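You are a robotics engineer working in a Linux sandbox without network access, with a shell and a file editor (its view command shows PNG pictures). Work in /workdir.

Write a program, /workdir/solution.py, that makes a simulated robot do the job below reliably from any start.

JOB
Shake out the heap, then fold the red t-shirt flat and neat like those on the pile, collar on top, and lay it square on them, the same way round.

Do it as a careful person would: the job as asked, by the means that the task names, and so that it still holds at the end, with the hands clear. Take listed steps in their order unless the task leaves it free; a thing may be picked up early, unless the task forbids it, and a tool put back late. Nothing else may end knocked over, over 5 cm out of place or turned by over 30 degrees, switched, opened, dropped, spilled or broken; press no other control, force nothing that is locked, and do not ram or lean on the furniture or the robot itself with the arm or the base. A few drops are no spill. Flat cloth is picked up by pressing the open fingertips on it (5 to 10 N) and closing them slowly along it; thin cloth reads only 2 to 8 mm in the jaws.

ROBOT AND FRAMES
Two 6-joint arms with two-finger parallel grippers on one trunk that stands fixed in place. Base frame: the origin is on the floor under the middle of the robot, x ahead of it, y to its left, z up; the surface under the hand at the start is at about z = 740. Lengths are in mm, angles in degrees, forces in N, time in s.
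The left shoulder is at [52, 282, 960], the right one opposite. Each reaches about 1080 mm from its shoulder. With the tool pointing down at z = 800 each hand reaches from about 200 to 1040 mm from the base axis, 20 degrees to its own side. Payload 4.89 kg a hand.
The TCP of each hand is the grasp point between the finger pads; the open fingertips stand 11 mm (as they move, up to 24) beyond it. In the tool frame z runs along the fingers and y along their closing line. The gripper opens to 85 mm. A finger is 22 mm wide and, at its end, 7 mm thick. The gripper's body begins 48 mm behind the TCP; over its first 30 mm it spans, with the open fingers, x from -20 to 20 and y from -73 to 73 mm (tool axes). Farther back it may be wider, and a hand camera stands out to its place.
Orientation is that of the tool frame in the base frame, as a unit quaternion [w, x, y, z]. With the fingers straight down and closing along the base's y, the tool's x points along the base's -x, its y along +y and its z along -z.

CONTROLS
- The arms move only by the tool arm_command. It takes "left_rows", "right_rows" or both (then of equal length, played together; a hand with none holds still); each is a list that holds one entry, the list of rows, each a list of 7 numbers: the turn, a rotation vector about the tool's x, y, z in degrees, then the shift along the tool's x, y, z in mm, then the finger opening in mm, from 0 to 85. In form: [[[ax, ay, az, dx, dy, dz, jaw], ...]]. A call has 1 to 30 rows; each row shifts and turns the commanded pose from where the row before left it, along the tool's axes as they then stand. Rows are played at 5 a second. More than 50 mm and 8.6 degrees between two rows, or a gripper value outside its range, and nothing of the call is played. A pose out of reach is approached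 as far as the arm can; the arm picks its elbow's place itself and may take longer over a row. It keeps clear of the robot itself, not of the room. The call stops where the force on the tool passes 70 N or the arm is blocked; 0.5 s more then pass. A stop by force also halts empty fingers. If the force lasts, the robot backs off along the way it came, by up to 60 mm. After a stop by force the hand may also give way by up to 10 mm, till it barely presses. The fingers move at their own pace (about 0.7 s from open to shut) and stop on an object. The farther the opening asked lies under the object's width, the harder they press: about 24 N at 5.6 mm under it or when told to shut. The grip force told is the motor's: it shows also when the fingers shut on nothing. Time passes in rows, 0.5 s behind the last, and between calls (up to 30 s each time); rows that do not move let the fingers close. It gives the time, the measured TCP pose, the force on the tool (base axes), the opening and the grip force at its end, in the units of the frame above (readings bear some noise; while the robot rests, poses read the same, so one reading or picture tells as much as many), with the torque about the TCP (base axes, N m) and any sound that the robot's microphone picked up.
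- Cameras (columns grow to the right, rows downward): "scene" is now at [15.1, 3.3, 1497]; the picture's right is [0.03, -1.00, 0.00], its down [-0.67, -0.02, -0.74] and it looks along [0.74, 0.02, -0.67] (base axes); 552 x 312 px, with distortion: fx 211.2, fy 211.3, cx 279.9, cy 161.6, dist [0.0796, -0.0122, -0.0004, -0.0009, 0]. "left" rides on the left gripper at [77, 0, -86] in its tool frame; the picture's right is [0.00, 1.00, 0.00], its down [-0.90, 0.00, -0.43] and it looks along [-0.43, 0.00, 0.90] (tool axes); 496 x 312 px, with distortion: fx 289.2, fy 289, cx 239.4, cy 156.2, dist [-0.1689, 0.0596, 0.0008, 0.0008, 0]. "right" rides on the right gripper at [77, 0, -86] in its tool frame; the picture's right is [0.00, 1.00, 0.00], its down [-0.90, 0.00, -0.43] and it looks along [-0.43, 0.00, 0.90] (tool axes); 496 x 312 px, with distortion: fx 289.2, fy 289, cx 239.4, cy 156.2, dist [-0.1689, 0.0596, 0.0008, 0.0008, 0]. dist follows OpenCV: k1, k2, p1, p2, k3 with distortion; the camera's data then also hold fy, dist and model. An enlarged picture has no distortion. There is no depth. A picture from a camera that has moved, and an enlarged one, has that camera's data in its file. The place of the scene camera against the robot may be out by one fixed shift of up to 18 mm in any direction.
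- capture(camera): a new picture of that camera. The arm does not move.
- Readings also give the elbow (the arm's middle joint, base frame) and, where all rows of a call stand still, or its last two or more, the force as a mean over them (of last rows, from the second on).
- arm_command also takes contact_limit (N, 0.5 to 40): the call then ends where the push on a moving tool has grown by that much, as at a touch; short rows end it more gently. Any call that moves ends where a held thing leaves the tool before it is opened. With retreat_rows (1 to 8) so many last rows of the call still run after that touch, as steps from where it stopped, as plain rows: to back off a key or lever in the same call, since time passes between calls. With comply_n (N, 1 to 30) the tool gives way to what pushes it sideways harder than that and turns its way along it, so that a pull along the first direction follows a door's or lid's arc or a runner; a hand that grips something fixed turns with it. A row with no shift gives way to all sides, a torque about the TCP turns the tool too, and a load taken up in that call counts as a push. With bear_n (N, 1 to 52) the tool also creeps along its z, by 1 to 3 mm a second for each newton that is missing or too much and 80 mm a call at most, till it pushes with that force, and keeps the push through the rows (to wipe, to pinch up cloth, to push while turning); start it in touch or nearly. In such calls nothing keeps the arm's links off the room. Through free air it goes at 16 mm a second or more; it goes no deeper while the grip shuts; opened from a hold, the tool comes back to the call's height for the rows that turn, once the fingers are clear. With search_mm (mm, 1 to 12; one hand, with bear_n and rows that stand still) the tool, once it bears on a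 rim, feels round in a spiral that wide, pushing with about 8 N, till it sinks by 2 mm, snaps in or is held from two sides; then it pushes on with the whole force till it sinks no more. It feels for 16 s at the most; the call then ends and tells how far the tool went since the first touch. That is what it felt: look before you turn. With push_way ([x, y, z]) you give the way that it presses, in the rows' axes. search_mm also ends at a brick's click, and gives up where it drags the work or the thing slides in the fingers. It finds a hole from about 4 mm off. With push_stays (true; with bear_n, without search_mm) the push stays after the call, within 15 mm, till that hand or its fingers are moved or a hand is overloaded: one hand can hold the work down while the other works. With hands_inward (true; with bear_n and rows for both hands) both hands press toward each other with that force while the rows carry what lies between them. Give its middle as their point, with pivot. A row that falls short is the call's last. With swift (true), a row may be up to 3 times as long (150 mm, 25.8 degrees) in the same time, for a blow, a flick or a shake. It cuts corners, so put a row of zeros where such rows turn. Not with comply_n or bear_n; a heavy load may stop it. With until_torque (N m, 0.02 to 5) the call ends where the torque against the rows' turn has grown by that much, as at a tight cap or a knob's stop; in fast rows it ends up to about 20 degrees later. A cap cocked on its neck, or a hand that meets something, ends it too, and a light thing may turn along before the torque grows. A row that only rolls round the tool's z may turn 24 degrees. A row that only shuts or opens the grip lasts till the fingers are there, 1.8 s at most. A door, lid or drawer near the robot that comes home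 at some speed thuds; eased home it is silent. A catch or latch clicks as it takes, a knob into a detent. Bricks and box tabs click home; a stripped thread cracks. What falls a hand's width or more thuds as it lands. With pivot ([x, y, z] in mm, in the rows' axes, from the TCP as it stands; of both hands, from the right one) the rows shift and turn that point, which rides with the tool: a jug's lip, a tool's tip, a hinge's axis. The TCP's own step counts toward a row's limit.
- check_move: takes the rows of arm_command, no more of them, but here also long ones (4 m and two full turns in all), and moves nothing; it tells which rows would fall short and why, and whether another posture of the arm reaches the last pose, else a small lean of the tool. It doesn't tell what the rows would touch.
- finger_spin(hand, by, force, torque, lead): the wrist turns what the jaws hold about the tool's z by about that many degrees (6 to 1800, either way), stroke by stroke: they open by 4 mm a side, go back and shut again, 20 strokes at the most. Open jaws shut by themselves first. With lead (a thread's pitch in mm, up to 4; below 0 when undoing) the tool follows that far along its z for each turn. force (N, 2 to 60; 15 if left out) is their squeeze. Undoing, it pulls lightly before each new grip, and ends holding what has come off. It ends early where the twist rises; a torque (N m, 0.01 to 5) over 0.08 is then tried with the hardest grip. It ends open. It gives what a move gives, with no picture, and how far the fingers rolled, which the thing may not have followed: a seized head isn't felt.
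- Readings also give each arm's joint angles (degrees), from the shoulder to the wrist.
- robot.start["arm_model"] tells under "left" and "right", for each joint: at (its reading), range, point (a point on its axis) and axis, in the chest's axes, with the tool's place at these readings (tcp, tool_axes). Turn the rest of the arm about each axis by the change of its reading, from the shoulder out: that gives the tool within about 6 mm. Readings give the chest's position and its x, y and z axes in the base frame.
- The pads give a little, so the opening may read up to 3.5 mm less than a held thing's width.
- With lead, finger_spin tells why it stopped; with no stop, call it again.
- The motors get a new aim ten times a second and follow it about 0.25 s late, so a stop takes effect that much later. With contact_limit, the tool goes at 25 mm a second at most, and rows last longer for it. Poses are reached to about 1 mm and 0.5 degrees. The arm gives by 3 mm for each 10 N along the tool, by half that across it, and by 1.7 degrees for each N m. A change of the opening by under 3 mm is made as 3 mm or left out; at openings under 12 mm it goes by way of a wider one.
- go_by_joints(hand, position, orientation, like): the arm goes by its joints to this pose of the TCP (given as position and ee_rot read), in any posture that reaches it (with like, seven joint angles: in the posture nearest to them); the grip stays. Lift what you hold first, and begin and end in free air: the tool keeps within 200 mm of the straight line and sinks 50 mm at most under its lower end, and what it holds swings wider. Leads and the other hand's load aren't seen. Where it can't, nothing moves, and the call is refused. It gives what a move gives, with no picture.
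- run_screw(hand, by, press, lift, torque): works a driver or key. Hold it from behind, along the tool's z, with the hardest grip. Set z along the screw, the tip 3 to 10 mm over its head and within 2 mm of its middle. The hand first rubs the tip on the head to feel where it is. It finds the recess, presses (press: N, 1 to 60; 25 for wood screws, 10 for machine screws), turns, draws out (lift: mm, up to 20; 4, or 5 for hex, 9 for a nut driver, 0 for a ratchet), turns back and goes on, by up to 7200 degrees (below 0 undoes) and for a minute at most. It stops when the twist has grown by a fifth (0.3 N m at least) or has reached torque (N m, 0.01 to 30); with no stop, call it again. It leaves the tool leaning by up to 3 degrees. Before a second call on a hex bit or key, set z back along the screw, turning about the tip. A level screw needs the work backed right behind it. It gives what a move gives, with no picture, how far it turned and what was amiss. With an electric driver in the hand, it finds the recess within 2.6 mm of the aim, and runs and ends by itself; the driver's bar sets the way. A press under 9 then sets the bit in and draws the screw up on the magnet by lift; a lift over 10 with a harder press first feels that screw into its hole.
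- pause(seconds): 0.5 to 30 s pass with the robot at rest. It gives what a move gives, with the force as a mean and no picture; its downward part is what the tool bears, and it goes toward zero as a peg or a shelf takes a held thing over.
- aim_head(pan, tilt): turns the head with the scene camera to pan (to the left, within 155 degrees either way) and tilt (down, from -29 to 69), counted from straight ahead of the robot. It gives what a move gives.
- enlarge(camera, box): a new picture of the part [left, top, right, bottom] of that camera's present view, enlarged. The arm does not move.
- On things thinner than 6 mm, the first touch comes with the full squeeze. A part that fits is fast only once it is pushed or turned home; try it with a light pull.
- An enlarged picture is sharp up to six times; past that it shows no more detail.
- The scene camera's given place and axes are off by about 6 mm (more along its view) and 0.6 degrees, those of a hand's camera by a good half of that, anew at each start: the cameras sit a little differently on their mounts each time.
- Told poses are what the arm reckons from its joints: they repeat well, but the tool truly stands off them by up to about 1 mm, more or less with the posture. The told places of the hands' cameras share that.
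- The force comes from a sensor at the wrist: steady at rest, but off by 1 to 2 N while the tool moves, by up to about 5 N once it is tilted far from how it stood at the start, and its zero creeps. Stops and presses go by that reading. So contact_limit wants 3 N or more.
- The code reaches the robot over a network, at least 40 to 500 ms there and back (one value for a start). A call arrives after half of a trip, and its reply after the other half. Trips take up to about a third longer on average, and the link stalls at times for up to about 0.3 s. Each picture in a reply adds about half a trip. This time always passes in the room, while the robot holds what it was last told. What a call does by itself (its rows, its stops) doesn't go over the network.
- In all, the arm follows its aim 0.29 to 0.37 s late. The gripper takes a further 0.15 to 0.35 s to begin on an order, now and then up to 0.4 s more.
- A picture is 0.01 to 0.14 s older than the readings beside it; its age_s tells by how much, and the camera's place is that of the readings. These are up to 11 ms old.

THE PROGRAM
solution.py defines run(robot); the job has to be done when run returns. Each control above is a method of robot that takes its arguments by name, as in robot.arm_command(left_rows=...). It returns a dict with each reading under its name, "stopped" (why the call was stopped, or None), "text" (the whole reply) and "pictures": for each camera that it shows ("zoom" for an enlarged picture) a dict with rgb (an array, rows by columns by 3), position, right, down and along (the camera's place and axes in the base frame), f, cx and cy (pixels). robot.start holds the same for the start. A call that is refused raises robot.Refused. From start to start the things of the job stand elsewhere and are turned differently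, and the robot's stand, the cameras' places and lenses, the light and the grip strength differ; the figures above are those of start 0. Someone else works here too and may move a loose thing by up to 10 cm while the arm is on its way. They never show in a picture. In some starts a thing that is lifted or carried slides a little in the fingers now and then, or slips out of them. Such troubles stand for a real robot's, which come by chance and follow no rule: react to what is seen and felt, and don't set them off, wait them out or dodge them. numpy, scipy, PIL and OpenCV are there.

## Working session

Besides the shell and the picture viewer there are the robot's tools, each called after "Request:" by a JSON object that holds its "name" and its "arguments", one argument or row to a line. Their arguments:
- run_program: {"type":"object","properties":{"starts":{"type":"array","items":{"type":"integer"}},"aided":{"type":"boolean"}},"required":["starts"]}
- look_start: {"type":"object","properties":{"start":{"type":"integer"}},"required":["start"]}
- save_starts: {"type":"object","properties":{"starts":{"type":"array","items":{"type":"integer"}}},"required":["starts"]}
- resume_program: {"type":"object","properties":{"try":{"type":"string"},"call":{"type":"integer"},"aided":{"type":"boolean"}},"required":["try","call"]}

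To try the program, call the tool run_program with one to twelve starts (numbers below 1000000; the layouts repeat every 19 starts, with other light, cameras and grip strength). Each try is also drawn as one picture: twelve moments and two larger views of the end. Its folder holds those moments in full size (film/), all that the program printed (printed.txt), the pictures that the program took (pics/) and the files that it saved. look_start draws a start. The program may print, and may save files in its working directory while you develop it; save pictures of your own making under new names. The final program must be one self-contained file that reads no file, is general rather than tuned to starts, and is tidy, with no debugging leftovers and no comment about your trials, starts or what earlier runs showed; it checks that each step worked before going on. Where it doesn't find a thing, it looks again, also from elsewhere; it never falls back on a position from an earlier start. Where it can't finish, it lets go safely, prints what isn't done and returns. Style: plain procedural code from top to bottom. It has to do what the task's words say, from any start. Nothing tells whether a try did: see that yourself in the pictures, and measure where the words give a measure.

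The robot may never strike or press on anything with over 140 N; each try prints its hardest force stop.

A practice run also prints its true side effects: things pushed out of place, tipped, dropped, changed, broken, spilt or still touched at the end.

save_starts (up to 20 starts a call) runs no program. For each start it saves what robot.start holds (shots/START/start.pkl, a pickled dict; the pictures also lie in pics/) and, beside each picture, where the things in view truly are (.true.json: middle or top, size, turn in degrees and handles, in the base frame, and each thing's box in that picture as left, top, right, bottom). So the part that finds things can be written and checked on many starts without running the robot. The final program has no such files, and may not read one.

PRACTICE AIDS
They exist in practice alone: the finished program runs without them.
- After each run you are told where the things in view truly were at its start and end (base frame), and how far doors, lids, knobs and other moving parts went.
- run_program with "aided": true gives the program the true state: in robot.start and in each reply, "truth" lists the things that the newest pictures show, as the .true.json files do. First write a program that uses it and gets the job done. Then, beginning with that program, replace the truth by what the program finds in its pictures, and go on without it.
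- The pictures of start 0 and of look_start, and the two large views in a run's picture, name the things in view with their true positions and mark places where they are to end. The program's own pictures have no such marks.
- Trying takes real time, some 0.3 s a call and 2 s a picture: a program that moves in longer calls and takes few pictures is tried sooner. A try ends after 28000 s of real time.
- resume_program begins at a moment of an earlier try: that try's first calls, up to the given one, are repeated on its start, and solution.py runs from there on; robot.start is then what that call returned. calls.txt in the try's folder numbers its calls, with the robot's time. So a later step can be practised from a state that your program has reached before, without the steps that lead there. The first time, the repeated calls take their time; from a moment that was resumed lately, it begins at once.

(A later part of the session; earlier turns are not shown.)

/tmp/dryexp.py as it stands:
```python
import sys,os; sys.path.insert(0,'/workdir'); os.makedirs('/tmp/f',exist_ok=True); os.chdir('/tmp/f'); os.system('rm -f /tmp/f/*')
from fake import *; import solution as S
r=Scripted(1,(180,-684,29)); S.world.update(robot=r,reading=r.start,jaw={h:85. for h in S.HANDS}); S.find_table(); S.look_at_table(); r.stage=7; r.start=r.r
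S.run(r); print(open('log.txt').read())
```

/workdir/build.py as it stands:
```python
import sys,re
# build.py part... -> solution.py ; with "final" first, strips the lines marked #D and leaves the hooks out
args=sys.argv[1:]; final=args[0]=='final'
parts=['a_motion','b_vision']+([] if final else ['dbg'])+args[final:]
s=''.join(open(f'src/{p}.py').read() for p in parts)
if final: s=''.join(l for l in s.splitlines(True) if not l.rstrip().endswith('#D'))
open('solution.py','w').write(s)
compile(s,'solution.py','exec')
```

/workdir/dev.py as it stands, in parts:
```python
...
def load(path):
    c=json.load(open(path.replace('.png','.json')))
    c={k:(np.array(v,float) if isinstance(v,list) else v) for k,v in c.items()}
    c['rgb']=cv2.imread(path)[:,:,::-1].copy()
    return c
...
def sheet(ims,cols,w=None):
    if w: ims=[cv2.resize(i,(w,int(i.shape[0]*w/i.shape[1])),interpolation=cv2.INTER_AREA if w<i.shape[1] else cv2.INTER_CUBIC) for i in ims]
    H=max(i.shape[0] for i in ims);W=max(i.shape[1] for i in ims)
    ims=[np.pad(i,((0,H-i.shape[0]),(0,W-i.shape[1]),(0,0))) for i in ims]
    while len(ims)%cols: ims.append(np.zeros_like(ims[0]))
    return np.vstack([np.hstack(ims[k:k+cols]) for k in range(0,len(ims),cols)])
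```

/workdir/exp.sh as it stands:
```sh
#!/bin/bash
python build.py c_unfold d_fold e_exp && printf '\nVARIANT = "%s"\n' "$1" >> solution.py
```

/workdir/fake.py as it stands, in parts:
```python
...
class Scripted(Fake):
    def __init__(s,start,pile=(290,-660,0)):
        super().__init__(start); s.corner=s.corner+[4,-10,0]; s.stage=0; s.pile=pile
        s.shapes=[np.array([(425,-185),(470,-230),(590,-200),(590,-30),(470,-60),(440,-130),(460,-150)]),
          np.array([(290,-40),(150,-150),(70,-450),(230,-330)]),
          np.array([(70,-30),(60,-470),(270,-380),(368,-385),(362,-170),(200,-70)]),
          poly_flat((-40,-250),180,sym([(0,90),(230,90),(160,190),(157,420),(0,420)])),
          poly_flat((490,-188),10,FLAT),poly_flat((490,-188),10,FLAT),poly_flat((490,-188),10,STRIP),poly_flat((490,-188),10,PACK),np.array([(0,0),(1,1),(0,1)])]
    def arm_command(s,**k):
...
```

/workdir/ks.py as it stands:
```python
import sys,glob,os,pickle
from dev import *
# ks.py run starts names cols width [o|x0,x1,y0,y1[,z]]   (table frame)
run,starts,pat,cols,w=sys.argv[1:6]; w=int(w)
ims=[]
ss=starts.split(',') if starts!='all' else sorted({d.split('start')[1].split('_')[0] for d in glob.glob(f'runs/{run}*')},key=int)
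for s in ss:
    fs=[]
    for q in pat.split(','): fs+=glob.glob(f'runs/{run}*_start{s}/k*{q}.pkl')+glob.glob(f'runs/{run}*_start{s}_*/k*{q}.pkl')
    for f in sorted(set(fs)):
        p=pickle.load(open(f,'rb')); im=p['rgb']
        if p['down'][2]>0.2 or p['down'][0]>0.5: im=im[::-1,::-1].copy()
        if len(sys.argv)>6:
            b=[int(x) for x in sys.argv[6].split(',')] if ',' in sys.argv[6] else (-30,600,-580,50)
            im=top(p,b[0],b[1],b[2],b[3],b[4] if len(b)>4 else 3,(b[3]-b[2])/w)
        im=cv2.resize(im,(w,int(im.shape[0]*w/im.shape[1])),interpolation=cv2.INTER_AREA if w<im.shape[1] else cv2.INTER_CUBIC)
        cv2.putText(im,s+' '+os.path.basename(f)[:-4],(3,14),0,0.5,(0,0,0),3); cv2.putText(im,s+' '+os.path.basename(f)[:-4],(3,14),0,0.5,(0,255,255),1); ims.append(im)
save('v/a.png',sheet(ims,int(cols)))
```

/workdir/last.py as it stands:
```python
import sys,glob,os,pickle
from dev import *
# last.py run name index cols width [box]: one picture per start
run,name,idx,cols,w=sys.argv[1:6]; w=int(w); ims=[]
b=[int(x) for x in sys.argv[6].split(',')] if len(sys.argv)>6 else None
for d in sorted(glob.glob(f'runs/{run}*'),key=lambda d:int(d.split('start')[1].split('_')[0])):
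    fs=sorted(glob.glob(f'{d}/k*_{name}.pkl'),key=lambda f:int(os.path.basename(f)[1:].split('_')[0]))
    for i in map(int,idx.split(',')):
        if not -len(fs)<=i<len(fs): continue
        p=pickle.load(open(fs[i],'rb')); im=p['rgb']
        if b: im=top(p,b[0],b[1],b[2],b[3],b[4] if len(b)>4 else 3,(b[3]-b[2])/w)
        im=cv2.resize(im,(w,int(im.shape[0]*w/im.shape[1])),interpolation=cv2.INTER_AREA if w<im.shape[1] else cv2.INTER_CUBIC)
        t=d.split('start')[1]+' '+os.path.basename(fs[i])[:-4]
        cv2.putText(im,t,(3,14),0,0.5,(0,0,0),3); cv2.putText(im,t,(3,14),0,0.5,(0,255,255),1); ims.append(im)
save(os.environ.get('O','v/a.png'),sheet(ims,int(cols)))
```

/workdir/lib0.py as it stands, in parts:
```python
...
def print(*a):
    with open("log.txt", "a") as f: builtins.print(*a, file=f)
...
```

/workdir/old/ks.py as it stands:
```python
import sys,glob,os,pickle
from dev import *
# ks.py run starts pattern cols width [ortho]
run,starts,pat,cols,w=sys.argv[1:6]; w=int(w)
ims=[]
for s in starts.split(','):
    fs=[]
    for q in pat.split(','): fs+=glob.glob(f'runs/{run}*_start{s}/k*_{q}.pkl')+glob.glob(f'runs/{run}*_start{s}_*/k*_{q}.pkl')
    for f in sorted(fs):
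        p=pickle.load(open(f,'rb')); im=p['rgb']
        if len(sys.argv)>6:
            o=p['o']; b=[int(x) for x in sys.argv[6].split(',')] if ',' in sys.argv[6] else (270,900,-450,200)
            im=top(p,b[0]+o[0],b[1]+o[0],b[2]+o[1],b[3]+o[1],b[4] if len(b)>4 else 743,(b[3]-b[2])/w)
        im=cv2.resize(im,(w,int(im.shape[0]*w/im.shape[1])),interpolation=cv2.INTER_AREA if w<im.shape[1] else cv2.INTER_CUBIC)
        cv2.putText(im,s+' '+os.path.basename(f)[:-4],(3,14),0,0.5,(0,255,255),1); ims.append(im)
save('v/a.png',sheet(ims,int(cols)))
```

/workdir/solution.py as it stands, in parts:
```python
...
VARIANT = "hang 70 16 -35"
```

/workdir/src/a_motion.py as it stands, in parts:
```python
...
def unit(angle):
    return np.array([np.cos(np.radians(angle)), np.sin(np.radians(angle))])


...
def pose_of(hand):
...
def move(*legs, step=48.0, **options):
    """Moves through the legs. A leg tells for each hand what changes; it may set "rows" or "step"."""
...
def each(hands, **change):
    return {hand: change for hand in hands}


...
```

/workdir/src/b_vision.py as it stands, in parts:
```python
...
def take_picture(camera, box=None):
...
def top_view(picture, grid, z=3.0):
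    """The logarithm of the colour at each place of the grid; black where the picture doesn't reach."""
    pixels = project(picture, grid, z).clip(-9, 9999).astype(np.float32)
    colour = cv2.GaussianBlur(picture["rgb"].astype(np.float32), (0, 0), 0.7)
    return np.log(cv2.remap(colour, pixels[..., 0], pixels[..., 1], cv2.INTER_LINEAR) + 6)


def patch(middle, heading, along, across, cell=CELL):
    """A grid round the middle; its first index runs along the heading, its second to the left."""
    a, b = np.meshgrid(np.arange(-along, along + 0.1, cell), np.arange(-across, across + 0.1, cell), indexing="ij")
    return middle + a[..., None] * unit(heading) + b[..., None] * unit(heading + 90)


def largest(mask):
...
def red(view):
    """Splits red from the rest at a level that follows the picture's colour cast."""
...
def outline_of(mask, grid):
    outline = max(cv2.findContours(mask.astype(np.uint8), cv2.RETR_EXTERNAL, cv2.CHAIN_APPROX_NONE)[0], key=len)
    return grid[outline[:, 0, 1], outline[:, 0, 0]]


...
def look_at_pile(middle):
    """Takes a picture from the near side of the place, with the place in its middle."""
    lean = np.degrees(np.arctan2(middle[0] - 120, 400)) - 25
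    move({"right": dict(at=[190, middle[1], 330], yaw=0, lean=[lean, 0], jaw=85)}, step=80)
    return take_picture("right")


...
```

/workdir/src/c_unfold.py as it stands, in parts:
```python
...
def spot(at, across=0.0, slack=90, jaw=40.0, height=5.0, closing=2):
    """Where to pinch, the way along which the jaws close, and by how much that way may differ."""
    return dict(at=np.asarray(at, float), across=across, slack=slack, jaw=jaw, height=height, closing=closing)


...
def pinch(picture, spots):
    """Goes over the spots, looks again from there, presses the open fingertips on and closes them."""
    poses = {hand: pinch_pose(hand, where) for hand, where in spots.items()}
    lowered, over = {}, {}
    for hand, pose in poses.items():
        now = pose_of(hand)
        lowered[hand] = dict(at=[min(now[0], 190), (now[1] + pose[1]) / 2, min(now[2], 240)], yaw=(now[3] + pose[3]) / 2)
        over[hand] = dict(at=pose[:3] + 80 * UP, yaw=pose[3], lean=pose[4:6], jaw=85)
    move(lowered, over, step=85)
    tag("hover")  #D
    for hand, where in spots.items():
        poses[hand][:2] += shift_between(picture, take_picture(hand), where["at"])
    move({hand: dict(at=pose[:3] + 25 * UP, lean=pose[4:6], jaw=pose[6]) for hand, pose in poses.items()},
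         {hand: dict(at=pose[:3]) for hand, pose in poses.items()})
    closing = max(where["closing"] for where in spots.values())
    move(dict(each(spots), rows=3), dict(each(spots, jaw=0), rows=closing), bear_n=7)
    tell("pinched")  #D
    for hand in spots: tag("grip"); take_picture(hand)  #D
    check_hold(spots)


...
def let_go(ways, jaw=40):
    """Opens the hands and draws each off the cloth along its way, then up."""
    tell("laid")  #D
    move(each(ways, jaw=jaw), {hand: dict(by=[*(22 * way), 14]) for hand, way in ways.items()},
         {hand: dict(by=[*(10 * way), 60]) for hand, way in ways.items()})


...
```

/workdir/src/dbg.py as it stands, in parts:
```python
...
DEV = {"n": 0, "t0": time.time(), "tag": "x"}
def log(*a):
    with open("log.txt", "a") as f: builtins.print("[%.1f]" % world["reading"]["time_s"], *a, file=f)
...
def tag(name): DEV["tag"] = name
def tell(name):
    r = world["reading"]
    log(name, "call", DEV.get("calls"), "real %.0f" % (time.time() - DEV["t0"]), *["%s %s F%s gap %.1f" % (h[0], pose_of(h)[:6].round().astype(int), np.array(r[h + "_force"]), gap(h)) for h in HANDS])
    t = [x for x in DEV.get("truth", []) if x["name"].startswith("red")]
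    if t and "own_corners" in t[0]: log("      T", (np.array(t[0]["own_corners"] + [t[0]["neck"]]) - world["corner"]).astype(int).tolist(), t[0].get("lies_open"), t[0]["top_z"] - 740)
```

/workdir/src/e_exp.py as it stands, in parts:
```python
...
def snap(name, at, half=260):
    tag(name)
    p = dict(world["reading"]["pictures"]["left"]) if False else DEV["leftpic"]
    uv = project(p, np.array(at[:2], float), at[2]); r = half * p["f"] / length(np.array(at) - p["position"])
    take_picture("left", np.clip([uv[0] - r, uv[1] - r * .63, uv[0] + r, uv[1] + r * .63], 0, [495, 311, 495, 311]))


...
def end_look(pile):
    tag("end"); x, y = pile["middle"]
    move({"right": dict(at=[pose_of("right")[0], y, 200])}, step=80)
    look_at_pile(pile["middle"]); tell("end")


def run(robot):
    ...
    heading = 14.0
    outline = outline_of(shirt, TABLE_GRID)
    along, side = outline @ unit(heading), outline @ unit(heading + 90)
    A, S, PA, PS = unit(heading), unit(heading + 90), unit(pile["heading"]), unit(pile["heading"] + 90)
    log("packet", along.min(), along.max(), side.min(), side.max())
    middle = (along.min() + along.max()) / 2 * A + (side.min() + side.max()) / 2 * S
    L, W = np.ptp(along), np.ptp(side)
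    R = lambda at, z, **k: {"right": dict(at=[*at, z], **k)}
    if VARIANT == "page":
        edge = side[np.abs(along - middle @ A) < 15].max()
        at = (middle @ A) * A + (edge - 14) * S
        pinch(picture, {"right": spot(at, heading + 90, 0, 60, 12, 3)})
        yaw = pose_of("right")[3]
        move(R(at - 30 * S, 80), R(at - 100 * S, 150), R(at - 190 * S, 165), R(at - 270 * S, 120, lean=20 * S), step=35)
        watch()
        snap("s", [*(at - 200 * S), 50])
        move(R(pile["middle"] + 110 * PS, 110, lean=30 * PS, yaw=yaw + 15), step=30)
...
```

View /workdir/v/a.png

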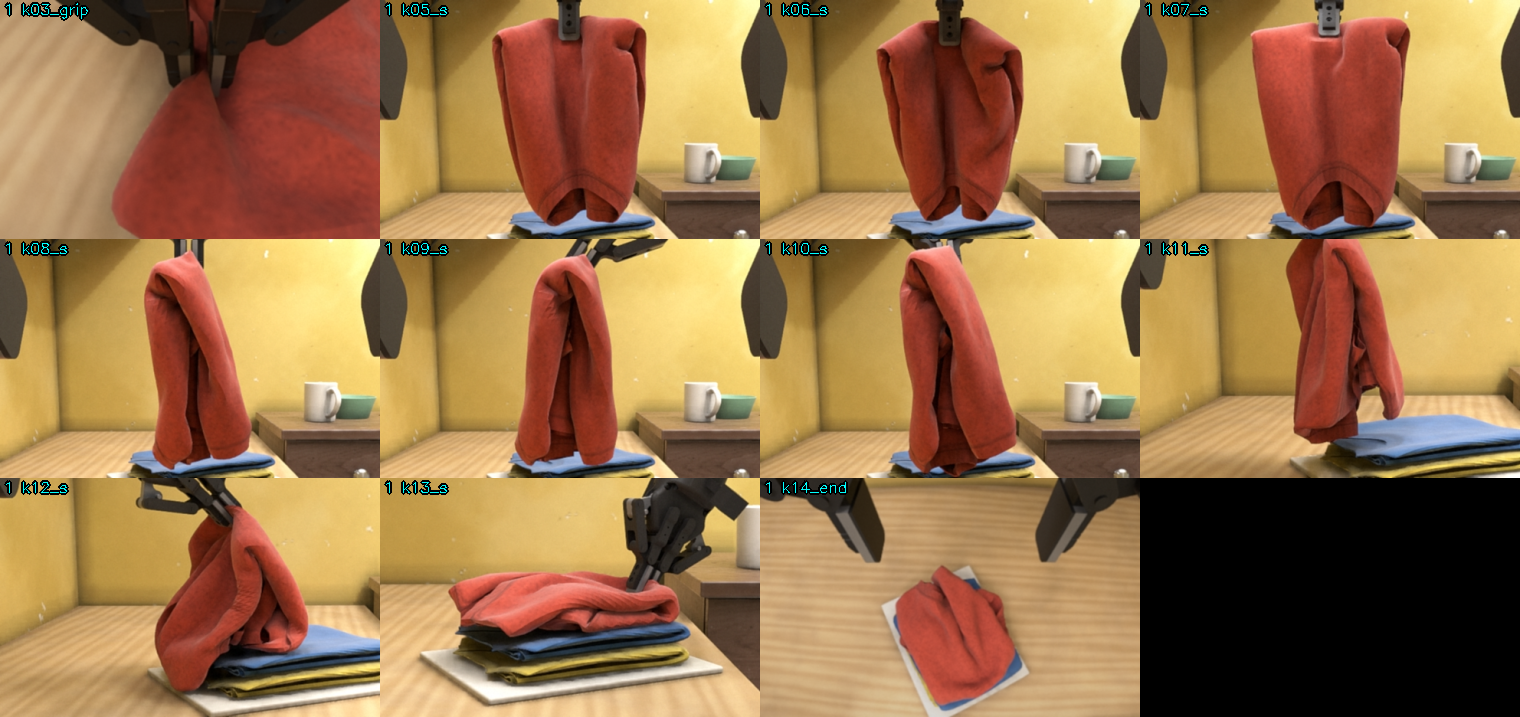

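```bash
cd /workdir; python - <<'E'
s=open('src/e_exp.py').read()
i=s.index('    if VARIANT == "page"')
s=s[:i]+'''    _, jaw, inset, lean, under = VARIANT.split(); jaw, inset, lean, under = float(jaw), float(inset), float(lean), float(under)
    edge = along[np.abs(side - middle @ S) < 15].min()
    at = (middle @ S) * S + (edge + inset) * A
    pinch(picture, {"right": spot(at, heading, 0, jaw, 12, 3)})
    yaw = pose_of("right")[3]; turn = -np.sign(yaw - heading)
    legs = [R(at + 15 * A, 60, lean=-0.3 * lean * A), R(at + 60 * A, 140, lean=-0.7 * lean * A), R(at + 90 * A, 230, lean=-lean * A)]
    goal = pile["middle"] + 150 * PA
    total = 180 * turn - heading + pile["heading"]
    for t in (0.25, 0.5, 0.75, 1):
        legs.append(R(at + 90 * A + (goal - at - 90 * A) * t, 290, yaw=yaw + total * t, lean=-lean * unit(heading + total * t)))
    move(*legs, step=40)
    move({"left": dict(at=[200, 0, 200], yaw=-90, lean=[0, -55])}, step=80)
    tag("w"); DEV["leftpic"] = take_picture("left")
    snap("s", [*goal, 180], 200)
    drop = 195; end = pile["middle"] - (108 - 20) * PA
    move(R(goal + 20 * PA, 50 + drop - under), R(goal - 80 * PA, 50 + drop - under - 15), step=25)
    snap("s", [*(end + drop * PA), 130], 200)
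    move(R(end + 80 * PA, 50 + 100), step=25)
    snap("s", [*(end + 150 * PA), 100], 200)
    move(R(end + 25 * PA, 50 + 45), R(end, 50 + 20), step=25)
    snap("s", [*pile["middle"], 70], 200)
    let_go({"right": -PA}, 55)
    end_look(pile)
    for v in (55, 5):
        place = pile["middle"] + v * PA
        move(R(place, 130, yaw=pile["heading"], lean=[0, 0], jaw=35), R(place, 75), step=60)
        move(dict(each(["right"]), rows=4), dict(each(["right"], jaw=85), rows=3), bear_n=4)
        tell("spread")
        move({"right": dict(by=[0, 0, 60])})
    end_look(pile)
'''
open('src/e_exp.py','w').write(s)
E
./exp.sh "hang 70 16 45 30"; python /tmp/dryexp.py | cut -c1-200
```

```text
[3.0] corner [ 352. -110.  740.]
[4.5] packet 195.23026806002937 431.38382314957084 -390.23496477662553 -189.52719735074714
[6.8]   shift [-0. -2.] 0.005
[10.0] pinched call 10 real 0 l [ 80 122 230   0   0   0] F[0. 0. 0.] gap 85.0 r [ 280 -231    3  104    0    0] F[0. 0. 0.] gap 3.0
[10.0]   tight right 5 [ 334. -453.  290.    4.   -3.   56.    0.]
[27.4] laid call 22 real 1 l [200   0 200 -90   0 -55] F[0. 0. 0.] gap 85.0 r [ 104 -727   70  -61   39   22] F[0. 0. 0.] gap 3.0
[32.1] end call 26 real 1 l [200   0 200 -90   0 -55] F[0. 0. 0.] gap 85.0 r [ 190 -684  330    0   -7    0] F[0. 0. 0.] gap 85.0
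[35.9] spread call 28 real 1 l [200   0 200 -90   0 -55] F[0. 0. 0.] gap 85.0 r [ 229 -658   75   29    0    0] F[0. 0. 0.] gap 85.0
[40.2] spread call 31 real 1 l [200   0 200 -90   0 -55] F[0. 0. 0.] gap 85.0 r [ 185 -682   75   29    0    0] F[0. 0. 0.] gap 85.0
[43.5] end call 35 real 1 l [200   0 200 -90   0 -55] F[0. 0. 0.] gap 85.0 r [ 190 -684  330    0   -7    0] F[0. 0. 0.] gap 85.0
```

Request:
{"name": "resume_program", "arguments": {
  "try": "010_start1",
  "call": 98,
  "aided": false
}}

```text
start 1: the program crashed; ended at 193 s after 6 calls; force stops 0; side effects: child tee is still touched; picture: runs/013_start1/film.png
truly, at the start (base frame, mm): red t-shirt middle [793.0, -241.0, 772.0], its own corners (two of the hem, then the upper outer ends) [[798.0, -162.0, 741.0], [797.0, -235.0, 741.0], [689.0, -278.0, 741.0], [876.0, -196.0, 741.0]], the middle of its top edge [760.0, -322.0, 745.0], 20% lying open; door middle [864.0, 349.0, 999.0], turned to 0.0 degrees (shut 0.0, open 100.0); light switch rocker middle [934.0, -300.0, 1193.0], turned to 7.0 degrees (shut -7.0, open 7.0)
truly, at the end (base frame, mm): red t-shirt middle [664.0, -314.0, 752.0], its own corners (two of the hem, then the upper outer ends) [[772.0, -316.0, 748.0], [747.0, -268.0, 744.0], [674.0, -358.0, 752.0], [663.0, -249.0, 751.0]], the middle of its top edge [773.0, -284.0, 742.0], 24% lying open
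truly, parts that move: door turns from 0 (shut) to 100 (open) degrees: 0 at the start, 0 to 0 on the way, 0 at the end; light switch rocker turns from -7 (shut) to 7 (open) degrees: 7 at the start, 7 to 7 on the way, 7 at the end
Traceback (most recent call last):
  File "solution.py", line 826, in run
    move(*legs, step=40)
    ~~~~^^^^^^^^^^^^^^^^
  File "solution.py", line 221, in move
    raise Setback("no clear way for the %s hand" % hand)
<run_path>.Setback: no clear way for the right hand
```

```bash
cd /workdir; cut -c1-190 runs/013_start1/log.txt; python ks.py 013 1 s 4 380; mv v/a.png v/b.png;  python ks.py 013 1 end 2 500 20,340,-860,-510,62; python -c "
from dev import *
cv2.imwrite('v/a.png',sheet([cv2.imread('v/b.png'),cv2.imread('v/a.png')],1)[:, :])"
```

```text
[183.2] packet 177.208073167297 389.7315268043908 -371.42765237290723 -180.73976479283934
[186.5]   shift [2. 4.] 0.001
[192.8] pinched call 5 real 50 l [ 79 120 229 -76   1   0] F[0.2 0.  0. ] gap 85.1 r [ 258 -217    8  104    0    0] F[0.5 0.1 7.2] gap 6.9
[192.8]   tight right 19 [ 342. -199.  230.  104.  -44.   12.    0.]Traceback (most recent call last):
  File "/workdir/ks.py", line 18, in <module>
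    save('v/a.png',sheet(ims,int(cols)))
                   ~~~~~^^^^^^^^^^^^^^^
  File "/workdir/dev.py", line 31, in sheet
    H=max(i.shape[0] for i in ims);W=max(i.shape[1] for i in ims)
ValueError: max() iterable argument is empty
Traceback (most recent call last):
  File "/workdir/ks.py", line 18, in <module>
    save('v/a.png',sheet(ims,int(cols)))
                   ~~~~~^^^^^^^^^^^^^^^
  File "/workdir/dev.py", line 31, in sheet
    H=max(i.shape[0] for i in ims);W=max(i.shape[1] for i in ims)
ValueError: max() iterable argument is empty
[ WARN:0@0.057] global loadsave.cpp:275 findDecoder imread_('v/a.png'): can't open/read file: check file path/integrity
Traceback (most recent call last):
  File "<string>", line 3, in <module>
    cv2.imwrite('v/a.png',sheet([cv2.imread('v/b.png'),cv2.imread('v/a.png')],1)[:, :])
                          ~~~~~^^^^^^^^^^^^^^^^^^^^^^^^^^^^^^^^^^^^^^^^^^^^^^^^^
  File "/workdir/dev.py", line 31, in sheet
    H=max(i.shape[0] for i in ims);W=max(i.shape[1] for i in ims)
  File "/workdir/dev.py", line 31, in <genexpr>
    H=max(i.shape[0] for i in ims);W=max(i.shape[1] for i in ims)
          ^^^^^^^
AttributeError: 'NoneType' object has no attribute 'shape'
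```

View /workdir/v/a.png

```text
The path /workdir/v/a.png does not exist. Please provide a valid path.
```

```bash
cd /workdir; sed -i 's/legs = \[R(at + 15 \* A, 60, lean=-0.3 \* lean \* A), R(at + 60 \* A, 140, lean=-0.7 \* lean \* A), R(at + 90 \* A, 230, lean=-lean \* A)\]/legs = [R(at + 10 * A, 60, lean=-0.3 * lean * A), R(at + 20 * A, 140, lean=-0.7 * lean * A), R(at - 20 * S, 230, lean=-lean * A)]/; s/R(at + 90 \* A + (goal - at - 90 \* A) \* t, 290/R(at + (goal - at) * t - 50 * np.sin(np.pi * t) * A, 280/' src/e_exp.py; sed -i 's/poly_flat((490,-188),10,PACK)/poly_flat((455,-175),14,PACK)/' fake.py; ./exp.sh "hang 70 16 45 30"; python /tmp/dryexp.py | cut -c1-200 | head -8
cat > ev.sh <<'E'
#!/bin/bash
# ev.sh run start box : log + snaps + rectified end views
grep -v '  T ' runs/$1_start$2/log.txt | cut -c1-170 | sed 's/l \[.*gap 85.. r/r/'; python ks.py $1 $2 s 4 380; mv v/a.png v/b.png;  python ks.py $1 $2 end 4 380 $3; python -c "
from dev import *
a,b=cv2.imread('v/b.png'),cv2.imread('v/a.png')
cv2.imwrite('v/a.png',np.vstack([a,b]))"
E
chmod +x ev.sh
```

```text
[3.0] corner [ 352. -110.  740.]
[4.5] packet 169.4352747815797 397.415648298279 -371.9323613151252 -184.0953736047068
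[6.8]   shift [0. 0.] 0.005
[10.0] pinched call 10 real 0 l [ 80 122 230   0   0   0] F[0. 0. 0.] gap 85.0 r [ 247 -225    3  104    0    0] F[0. 0. 0.] gap 3.0
[27.2] laid call 22 real 1 l [200   0 200 -90   0 -55] F[0. 0. 0.] gap 85.0 r [ 104 -727   70  -61   39   22] F[0. 0. 0.] gap 3.0
[31.9] end call 26 real 1 l [200   0 200 -90   0 -55] F[0. 0. 0.] gap 85.0 r [ 190 -684  330    0   -7    0] F[0. 0. 0.] gap 85.0
[35.7] spread call 28 real 1 l [200   0 200 -90   0 -55] F[0. 0. 0.] gap 85.0 r [ 229 -658   75   29    0    0] F[0. 0. 0.] gap 85.0
[40.0] spread call 31 real 1 l [200   0 200 -90   0 -55] F[0. 0. 0.] gap 85.0 r [ 185 -682   75   29    0    0] F[0. 0. 0.] gap 85.0
```

Request:
{"name": "resume_program", "arguments": {
  "try": "010_start1",
  "call": 98,
  "aided": false
}}

```text
start 1: the program ran to its end; ended at 235 s after 30 calls; force stops 0; side effects: none; picture: runs/014_start1/film.png
truly, at the start (base frame, mm): red t-shirt middle [793.0, -241.0, 772.0], its own corners (two of the hem, then the upper outer ends) [[798.0, -162.0, 741.0], [797.0, -235.0, 741.0], [689.0, -278.0, 741.0], [876.0, -196.0, 741.0]], the middle of its top edge [760.0, -322.0, 745.0], 20% lying open; door middle [864.0, 349.0, 999.0], turned to 0.0 degrees (shut 0.0, open 100.0); light switch rocker middle [934.0, -300.0, 1193.0], turned to 7.0 degrees (shut -7.0, open 7.0)
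truly, at the end (base frame, mm): red t-shirt middle [514.0, -795.0, 806.0], its own corners (two of the hem, then the upper outer ends) [[597.0, -710.0, 806.0], [637.0, -776.0, 801.0], [481.0, -759.0, 812.0], [563.0, -827.0, 804.0]], the middle of its top edge [600.0, -720.0, 795.0], 24% lying open; folded blue t-shirt middle [536.0, -792.0, 779.0], turned -62.0 degrees; folded yellow t-shirt middle [542.0, -788.0, 758.0], turned -65.0 degrees; white laundry board middle [538.0, -786.0, 744.0], turned -64.0 degrees
truly, parts that move: door turns from 0 (shut) to 100 (open) degrees: 0 at the start, 0 to 0 on the way, 0 at the end; light switch rocker turns from -7 (shut) to 7 (open) degrees: 7 at the start, 7 to 7 on the way, 7 at the end
```

```bash
cd /workdir; ./ev.sh 014 1 20,340,-860,-510,62
```

```text
[183.2] packet 177.208073167297 389.7315268043908 -371.42765237290723 -180.73976479283934
[185.8]   shift [2. 4.] 0.001
[196.1] pinched call 5 real 77 r [ 257 -216    8  104    1    0] F[1.1 0.3 6.9] gap 8.2
[213.6] laid call 17 real 189 r [ 104 -728   70  -61   39   22] F[-0.1  1.3 -0.1] gap 6.3
[219.3] end call 21 real 204 r [ 190 -684  330    0   -7    0] F[-1.   0.2 -0.3] gap 85.1
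[224.2] spread call 23 real 218 r [ 229 -659   59   29    0    0] F[-0.8  0.1  0.2] gap 85.1
[229.8] spread call 26 real 241 r [ 185 -682   64   29    0    0] F[-0.6 -0.2  0.1] gap 85.1
[234.7] end call 30 real 248 r [ 190 -684  331    0   -7    0] F[-0.4  0.5 -0.6] gap 85.1
```

View /workdir/v/a.png

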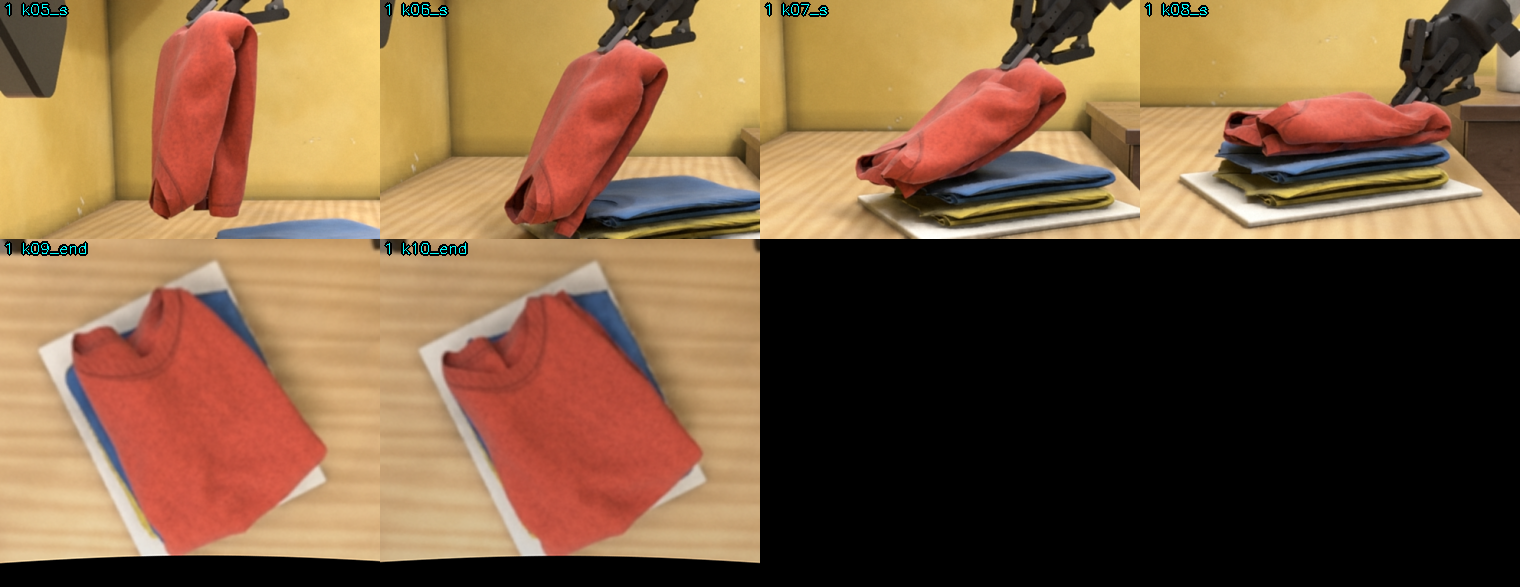

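```bash
cd /workdir; python - <<'E'
s=open('src/c_unfold.py').read()
s=s.replace("""    for hand, where in spots.items():
        poses[hand][:2] += shift""","""    for hand, where in spots.items():
        if picture: poses[hand][:2] += shift""")
open('src/c_unfold.py','w').write(s)
s=open('src/e_exp.py').read()
s=s.replace("""    look_at_pile(pile["middle"]); tell("end")""","""    p = look_at_pile(pile["middle"]); tell("end"); return p""")
i=s.index('    end_look(pile)\n    for v in')
s=s[:i]+'''    for sign in (-1, 1):
        p = end_look(pile)
        grid = patch(pile["middle"], pile["heading"], 170, 150)
        o = outline_of(largest(red(top_view(p, grid, 62))), grid) - pile["middle"]
        a, u = o @ PA, o @ PS * sign
        v = a.max() - 42
        edge = u[np.abs(a - v) < 8].max()
        log("tug", sign, a.min(), a.max(), edge)
        place = pile["middle"] + v * PA + sign * (edge - 6) * PS
        pinch(None, {"right": spot(place, pile["heading"] + 90, 0, 40, 62, 2)})
        move({"right": dict(by=[0, 0, 10])}, {"right": dict(by=[*(sign * (86 - edge) * PS), 0])}, step=15)
        move({"right": dict(jaw=30)}, {"right": dict(by=[*(sign * 6 * PS), 50])})
    end_look(pile)
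'''
s=s.replace("(108 - 20) * PA","(108 - 32) * PA")
open('src/e_exp.py','w').write(s)
E
./exp.sh "hang 70 16 30 30"
```

```text
(no output)
```

Request:
{"name": "resume_program", "arguments": {
  "try": "010_start1",
  "call": 98,
  "aided": false
}}

```text
start 1: the program crashed; ended at 193 s after 6 calls; force stops 0; side effects: child tee is still touched; picture: runs/015_start1/film.png
truly, at the start (base frame, mm): red t-shirt middle [793.0, -241.0, 772.0], its own corners (two of the hem, then the upper outer ends) [[798.0, -162.0, 741.0], [797.0, -235.0, 741.0], [689.0, -278.0, 741.0], [876.0, -196.0, 741.0]], the middle of its top edge [760.0, -322.0, 745.0], 20% lying open; door middle [864.0, 349.0, 999.0], turned to 0.0 degrees (shut 0.0, open 100.0); light switch rocker middle [934.0, -300.0, 1193.0], turned to 7.0 degrees (shut -7.0, open 7.0)
truly, at the end (base frame, mm): red t-shirt middle [664.0, -314.0, 752.0], its own corners (two of the hem, then the upper outer ends) [[772.0, -316.0, 748.0], [747.0, -268.0, 744.0], [674.0, -358.0, 752.0], [663.0, -249.0, 751.0]], the middle of its top edge [773.0, -284.0, 742.0], 24% lying open
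truly, parts that move: door turns from 0 (shut) to 100 (open) degrees: 0 at the start, 0 to 0 on the way, 0 at the end; light switch rocker turns from -7 (shut) to 7 (open) degrees: 7 at the start, 7 to 7 on the way, 7 at the end
Traceback (most recent call last):
  File "solution.py", line 826, in run
    move(*legs, step=40)
    ~~~~^^^^^^^^^^^^^^^^
  File "solution.py", line 221, in move
    raise Setback("no clear way for the %s hand" % hand)
<run_path>.Setback: no clear way for the right hand
```

```bash
cd /workdir; ./ev.sh 015 1 20,340,-860,-510,62
```

```text
[183.2] packet 177.208073167297 389.7315268043908 -371.42765237290723 -180.73976479283934
[186.5]   shift [2. 4.] 0.001
[192.8] pinched call 5 real 58 r [ 258 -217    8  104    0    0] F[0.5 0.1 7.2] gap 6.9
[192.8]   tight right 19 [ 252. -265.  244.   92.   -7.   -1.    0.]Traceback (most recent call last):
  File "/workdir/ks.py", line 18, in <module>
    save('v/a.png',sheet(ims,int(cols)))
                   ~~~~~^^^^^^^^^^^^^^^
  File "/workdir/dev.py", line 31, in sheet
    H=max(i.shape[0] for i in ims);W=max(i.shape[1] for i in ims)
ValueError: max() iterable argument is empty
Traceback (most recent call last):
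  File "/workdir/ks.py", line 18, in <module>
    save('v/a.png',sheet(ims,int(cols)))
                   ~~~~~^^^^^^^^^^^^^^^
  File "/workdir/dev.py", line 31, in sheet
    H=max(i.shape[0] for i in ims);W=max(i.shape[1] for i in ims)
ValueError: max() iterable argument is empty
[ WARN:0@0.043] global loadsave.cpp:275 findDecoder imread_('v/a.png'): can't open/read file: check file path/integrity
Traceback (most recent call last):
  File "<string>", line 4, in <module>
    cv2.imwrite('v/a.png',np.vstack([a,b]))
                          ~~~~~~~~~^^^^^^^
ValueError: all the input arrays must have same number of dimensions, but the array at index 0 has 3 dimension(s) and the array at index 1 has 2 dimension(s)
```

View /workdir/v/a.png

```text
The path /workdir/v/a.png does not exist. Please provide a valid path.
```

```bash
cd /workdir; sed -i 's/R(at + 20 \* A, 140, lean=-0.7 \* lean \* A), R(at - 20 \* S, 230, lean=-lean \* A)\]/R(at - 20 * A, 140, lean=-0.7 * lean * A), R([150, at[1] - 40], 230, lean=-lean * A)]/; s/R(at + (goal - at) \* t - 50 \* np.sin(np.pi \* t) \* A, 280/R([150 + (goal[0] - 150) * t * t, at[1] - 40 + (goal[1] - at[1] + 40) * t], 280/' src/e_exp.py; ./exp.sh "hang 70 16 30 30"; python /tmp/dryexp.py 2>&1| cut -c1-200 | head -7
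```

```text
Traceback (most recent call last):
  File "/tmp/dryexp.py", line 4, in <module>
    S.run(r); print(open('log.txt').read())
    ~~~~~^^^
  File "/workdir/solution.py", line 841, in run
    o = outline_of(largest(red(top_view(p, grid, 62))), grid) - pile["middle"]
        ~~~~~~~~~~^^^^^^^^^^^^^^^^^^^^^^^^^^^^^^^^^^^^^^^^^^^
```

```bash
cd /workdir; cut -c1-150 /tmp/f/log.txt
```

```text
[3.0] corner [ 352. -110.  740.]
[4.5] packet 169.4352747815797 397.415648298279 -371.9323613151252 -184.0953736047068
[6.8]   shift [0. 0.] 0.005
[10.0] pinched call 10 real 0 l [ 80 122 230   0   0   0] F[0. 0. 0.] gap 85.0 r [ 247 -225    3  104    0    0] F[0. 0. 0.] gap 3.0
[26.8] laid call 22 real 1 l [200   0 200 -90   0 -55] F[0. 0. 0.] gap 85.0 r [ 114 -721   70  -61   26   15] F[0. 0. 0.] gap 3.0
[31.1] end call 26 real 1 l [200   0 200 -90   0 -55] F[0. 0. 0.] gap 85.0 r [ 190 -684  330    0   -7    0] F[0. 0. 0.] gap 85.0
```

Request:
{"name": "resume_program", "arguments": {
  "try": "010_start1",
  "call": 98,
  "aided": false
}}

```text
start 1: the program ran to its end; ended at 247 s after 39 calls; force stops 0; side effects: none; picture: runs/016_start1/film.png
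truly, at the start (base frame, mm): red t-shirt middle [793.0, -241.0, 772.0], its own corners (two of the hem, then the upper outer ends) [[798.0, -162.0, 741.0], [797.0, -235.0, 741.0], [689.0, -278.0, 741.0], [876.0, -196.0, 741.0]], the middle of its top edge [760.0, -322.0, 745.0], 20% lying open; door middle [864.0, 349.0, 999.0], turned to 0.0 degrees (shut 0.0, open 100.0); light switch rocker middle [934.0, -300.0, 1193.0], turned to 7.0 degrees (shut -7.0, open 7.0)
truly, at the end (base frame, mm): red t-shirt middle [519.0, -793.0, 803.0], its own corners (two of the hem, then the upper outer ends) [[583.0, -688.0, 796.0], [640.0, -791.0, 795.0], [497.0, -753.0, 801.0], [569.0, -835.0, 804.0]], the middle of its top edge [620.0, -723.0, 791.0], 27% lying open; folded blue t-shirt middle [538.0, -793.0, 779.0], turned -63.0 degrees; folded yellow t-shirt middle [545.0, -788.0, 758.0], turned -66.0 degrees; white laundry board middle [539.0, -787.0, 744.0], turned -64.0 degrees
truly, parts that move: door turns from 0 (shut) to 100 (open) degrees: 0 at the start, 0 to 0 on the way, 0 at the end; light switch rocker turns from -7 (shut) to 7 (open) degrees: 7 at the start, 7 to 7 on the way, 7 at the end
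```

```bash
cd /workdir; ./ev.sh 016 1 20,340,-860,-510,62
```

```text
[183.2] packet 177.208073167297 389.7315268043908 -371.42765237290723 -180.73976479283934
[185.8]   shift [2. 4.] 0.001
[191.9] pinched call 5 real 47 r [ 257 -217    8  104    1    0] F[1.1 2.  8. ] gap 7.6
[208.9] laid call 17 real 190 r [ 114 -721   71  -61   26   15] F[0.1 1.2 0.8] gap 5.0
[215.1] end call 21 real 214 r [ 190 -684  330    0   -7    0] F[0.1 0.3 0.1] gap 85.1
[215.1] tug -1 -115.99999999999999 115.99999999999999 80.00000000000003
[225.7] pinched call 24 real 279 r [ 283 -712   56   29    1    0] F[-1.7  1.4  7.9] gap 3.3
[231.2] end call 30 real 302 r [ 190 -685  330    0   -7    0] F[-0.5  0.6 -0.7] gap 85.1
[231.2] tug 1 -114.0 110.00000000000001 70.00000000000006
[241.1] pinched call 33 real 362 r [ 210 -597   57   29    0    0] F[-0.1 -1.7  7.2] gap 6.9
[247.1] end call 39 real 388 r [ 190 -683  331    0   -7    0] F[-0.6  0.3 -0.1] gap 84.8
```

View /workdir/v/a.png

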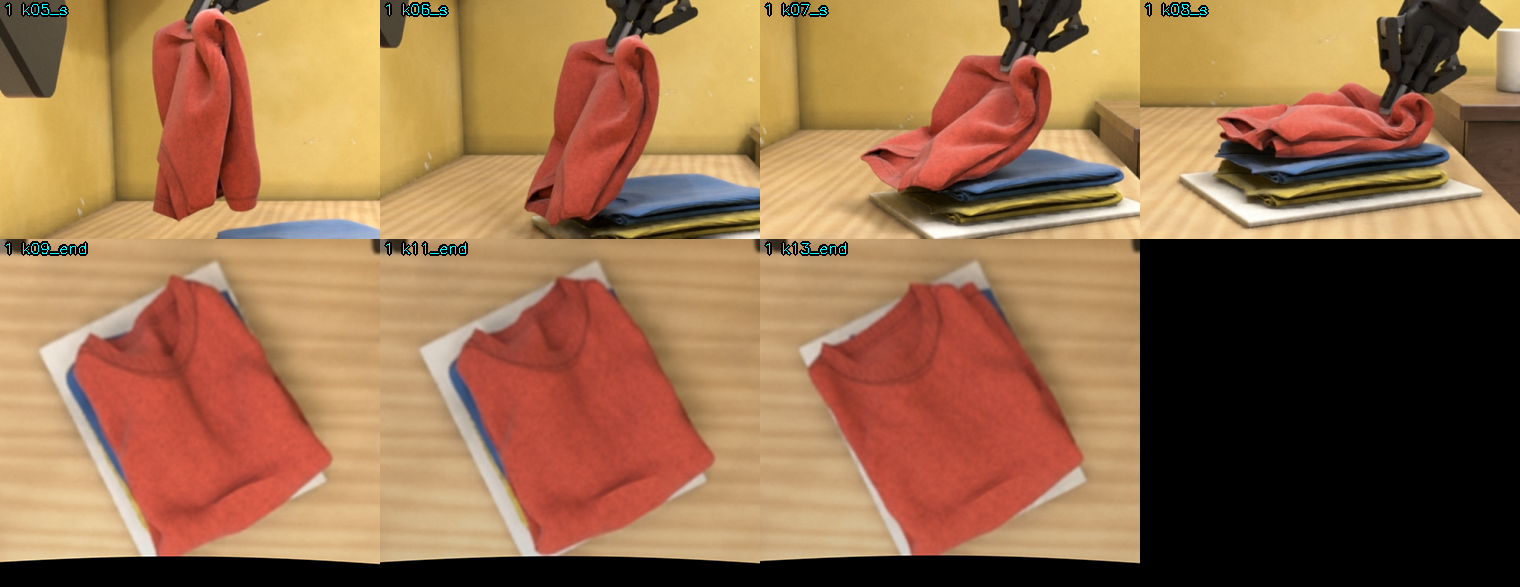

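```bash
cd /workdir; O=v/a.png python last.py 010 over -1 4 390 -20,560,-540,60
```

```text
(no output)
```

View /workdir/v/a.png

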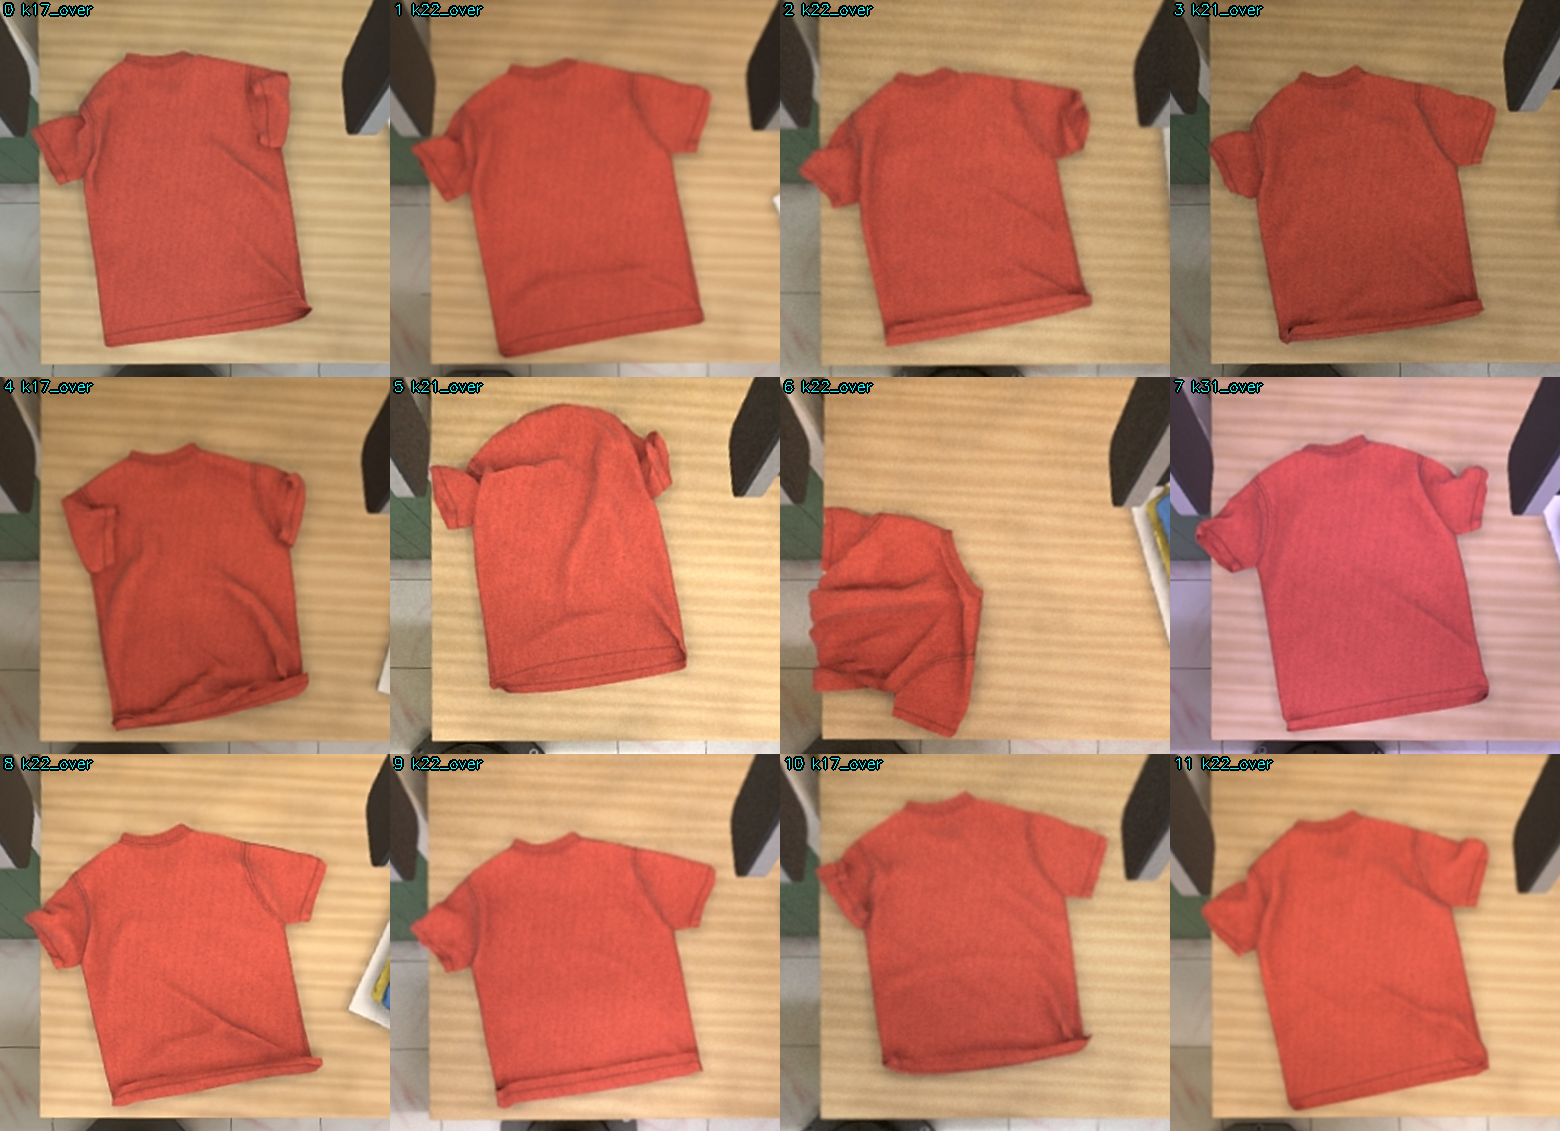

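```bash
cd /workdir; grep -l "has moved" runs/*/log.txt; python - <<'E'
import glob,pickle,numpy as np
for f in sorted(glob.glob('runs/*/k*.pkl')):
    p=pickle.load(open(f,'rb')); t=p.get('truth')
    if not t or 'own_corners' not in t or t.get('lies_open',0)<0.8: continue
    if any(k in f for k in('hover','grip')): continue
    c=np.array(t['own_corners'])[:,:2]; a=sum(c[i,0]*c[(i+1)%4,1]-c[(i+1)%4,0]*c[i,1] for i in range(4))
    if a>0 or not f.startswith('runs/010'): print(f,t['lies_open'],'up' if a>0 else 'down','corner' in p)
E
```

```text
runs/010_start11/log.txt
```

```bash
cd /workdir; python - <<'E'
import glob,pickle,numpy as np
n=0
for f in sorted(glob.glob('runs/*/k*.pkl')):
    p=pickle.load(open(f,'rb')); t=p.get('truth')
    if not t or 'own_corners' not in t or t.get('lies_open',0)<0.5: continue
    if any(k in f for k in('hover','grip','side')): continue
    c=np.array(t['own_corners'])[:,:2]; a=sum(c[i,0]*c[(i+1)%4,1]-c[(i+1)%4,0]*c[i,1] for i in range(4))
    if a>0: print(f[5:],t['lies_open'],end=' | ')
E
python ks.py 010 0,1,2,3,7,8 over 8 195 -20,560,-540,60
```

```text
010_start0/k12_over.pkl 0.65 | 010_start1/k17_over.pkl 0.67 | 010_start10/k12_over.pkl 0.64 | 010_start11/k17_over.pkl 0.68 | 010_start2/k17_over.pkl 0.7 | 010_start3/k16_over.pkl 0.72 | 010_start4/k12_over.pkl 0.6 | 010_start5/k16_over.pkl 0.69 | 010_start6/k17_over.pkl 0.71 | 010_start7/k16_over.pkl 0.65 | 010_start7/k26_over.pkl 0.69 | 010_start8/k17_over.pkl 0.67 | 010_start9/k17_over.pkl 0.67 | 
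```

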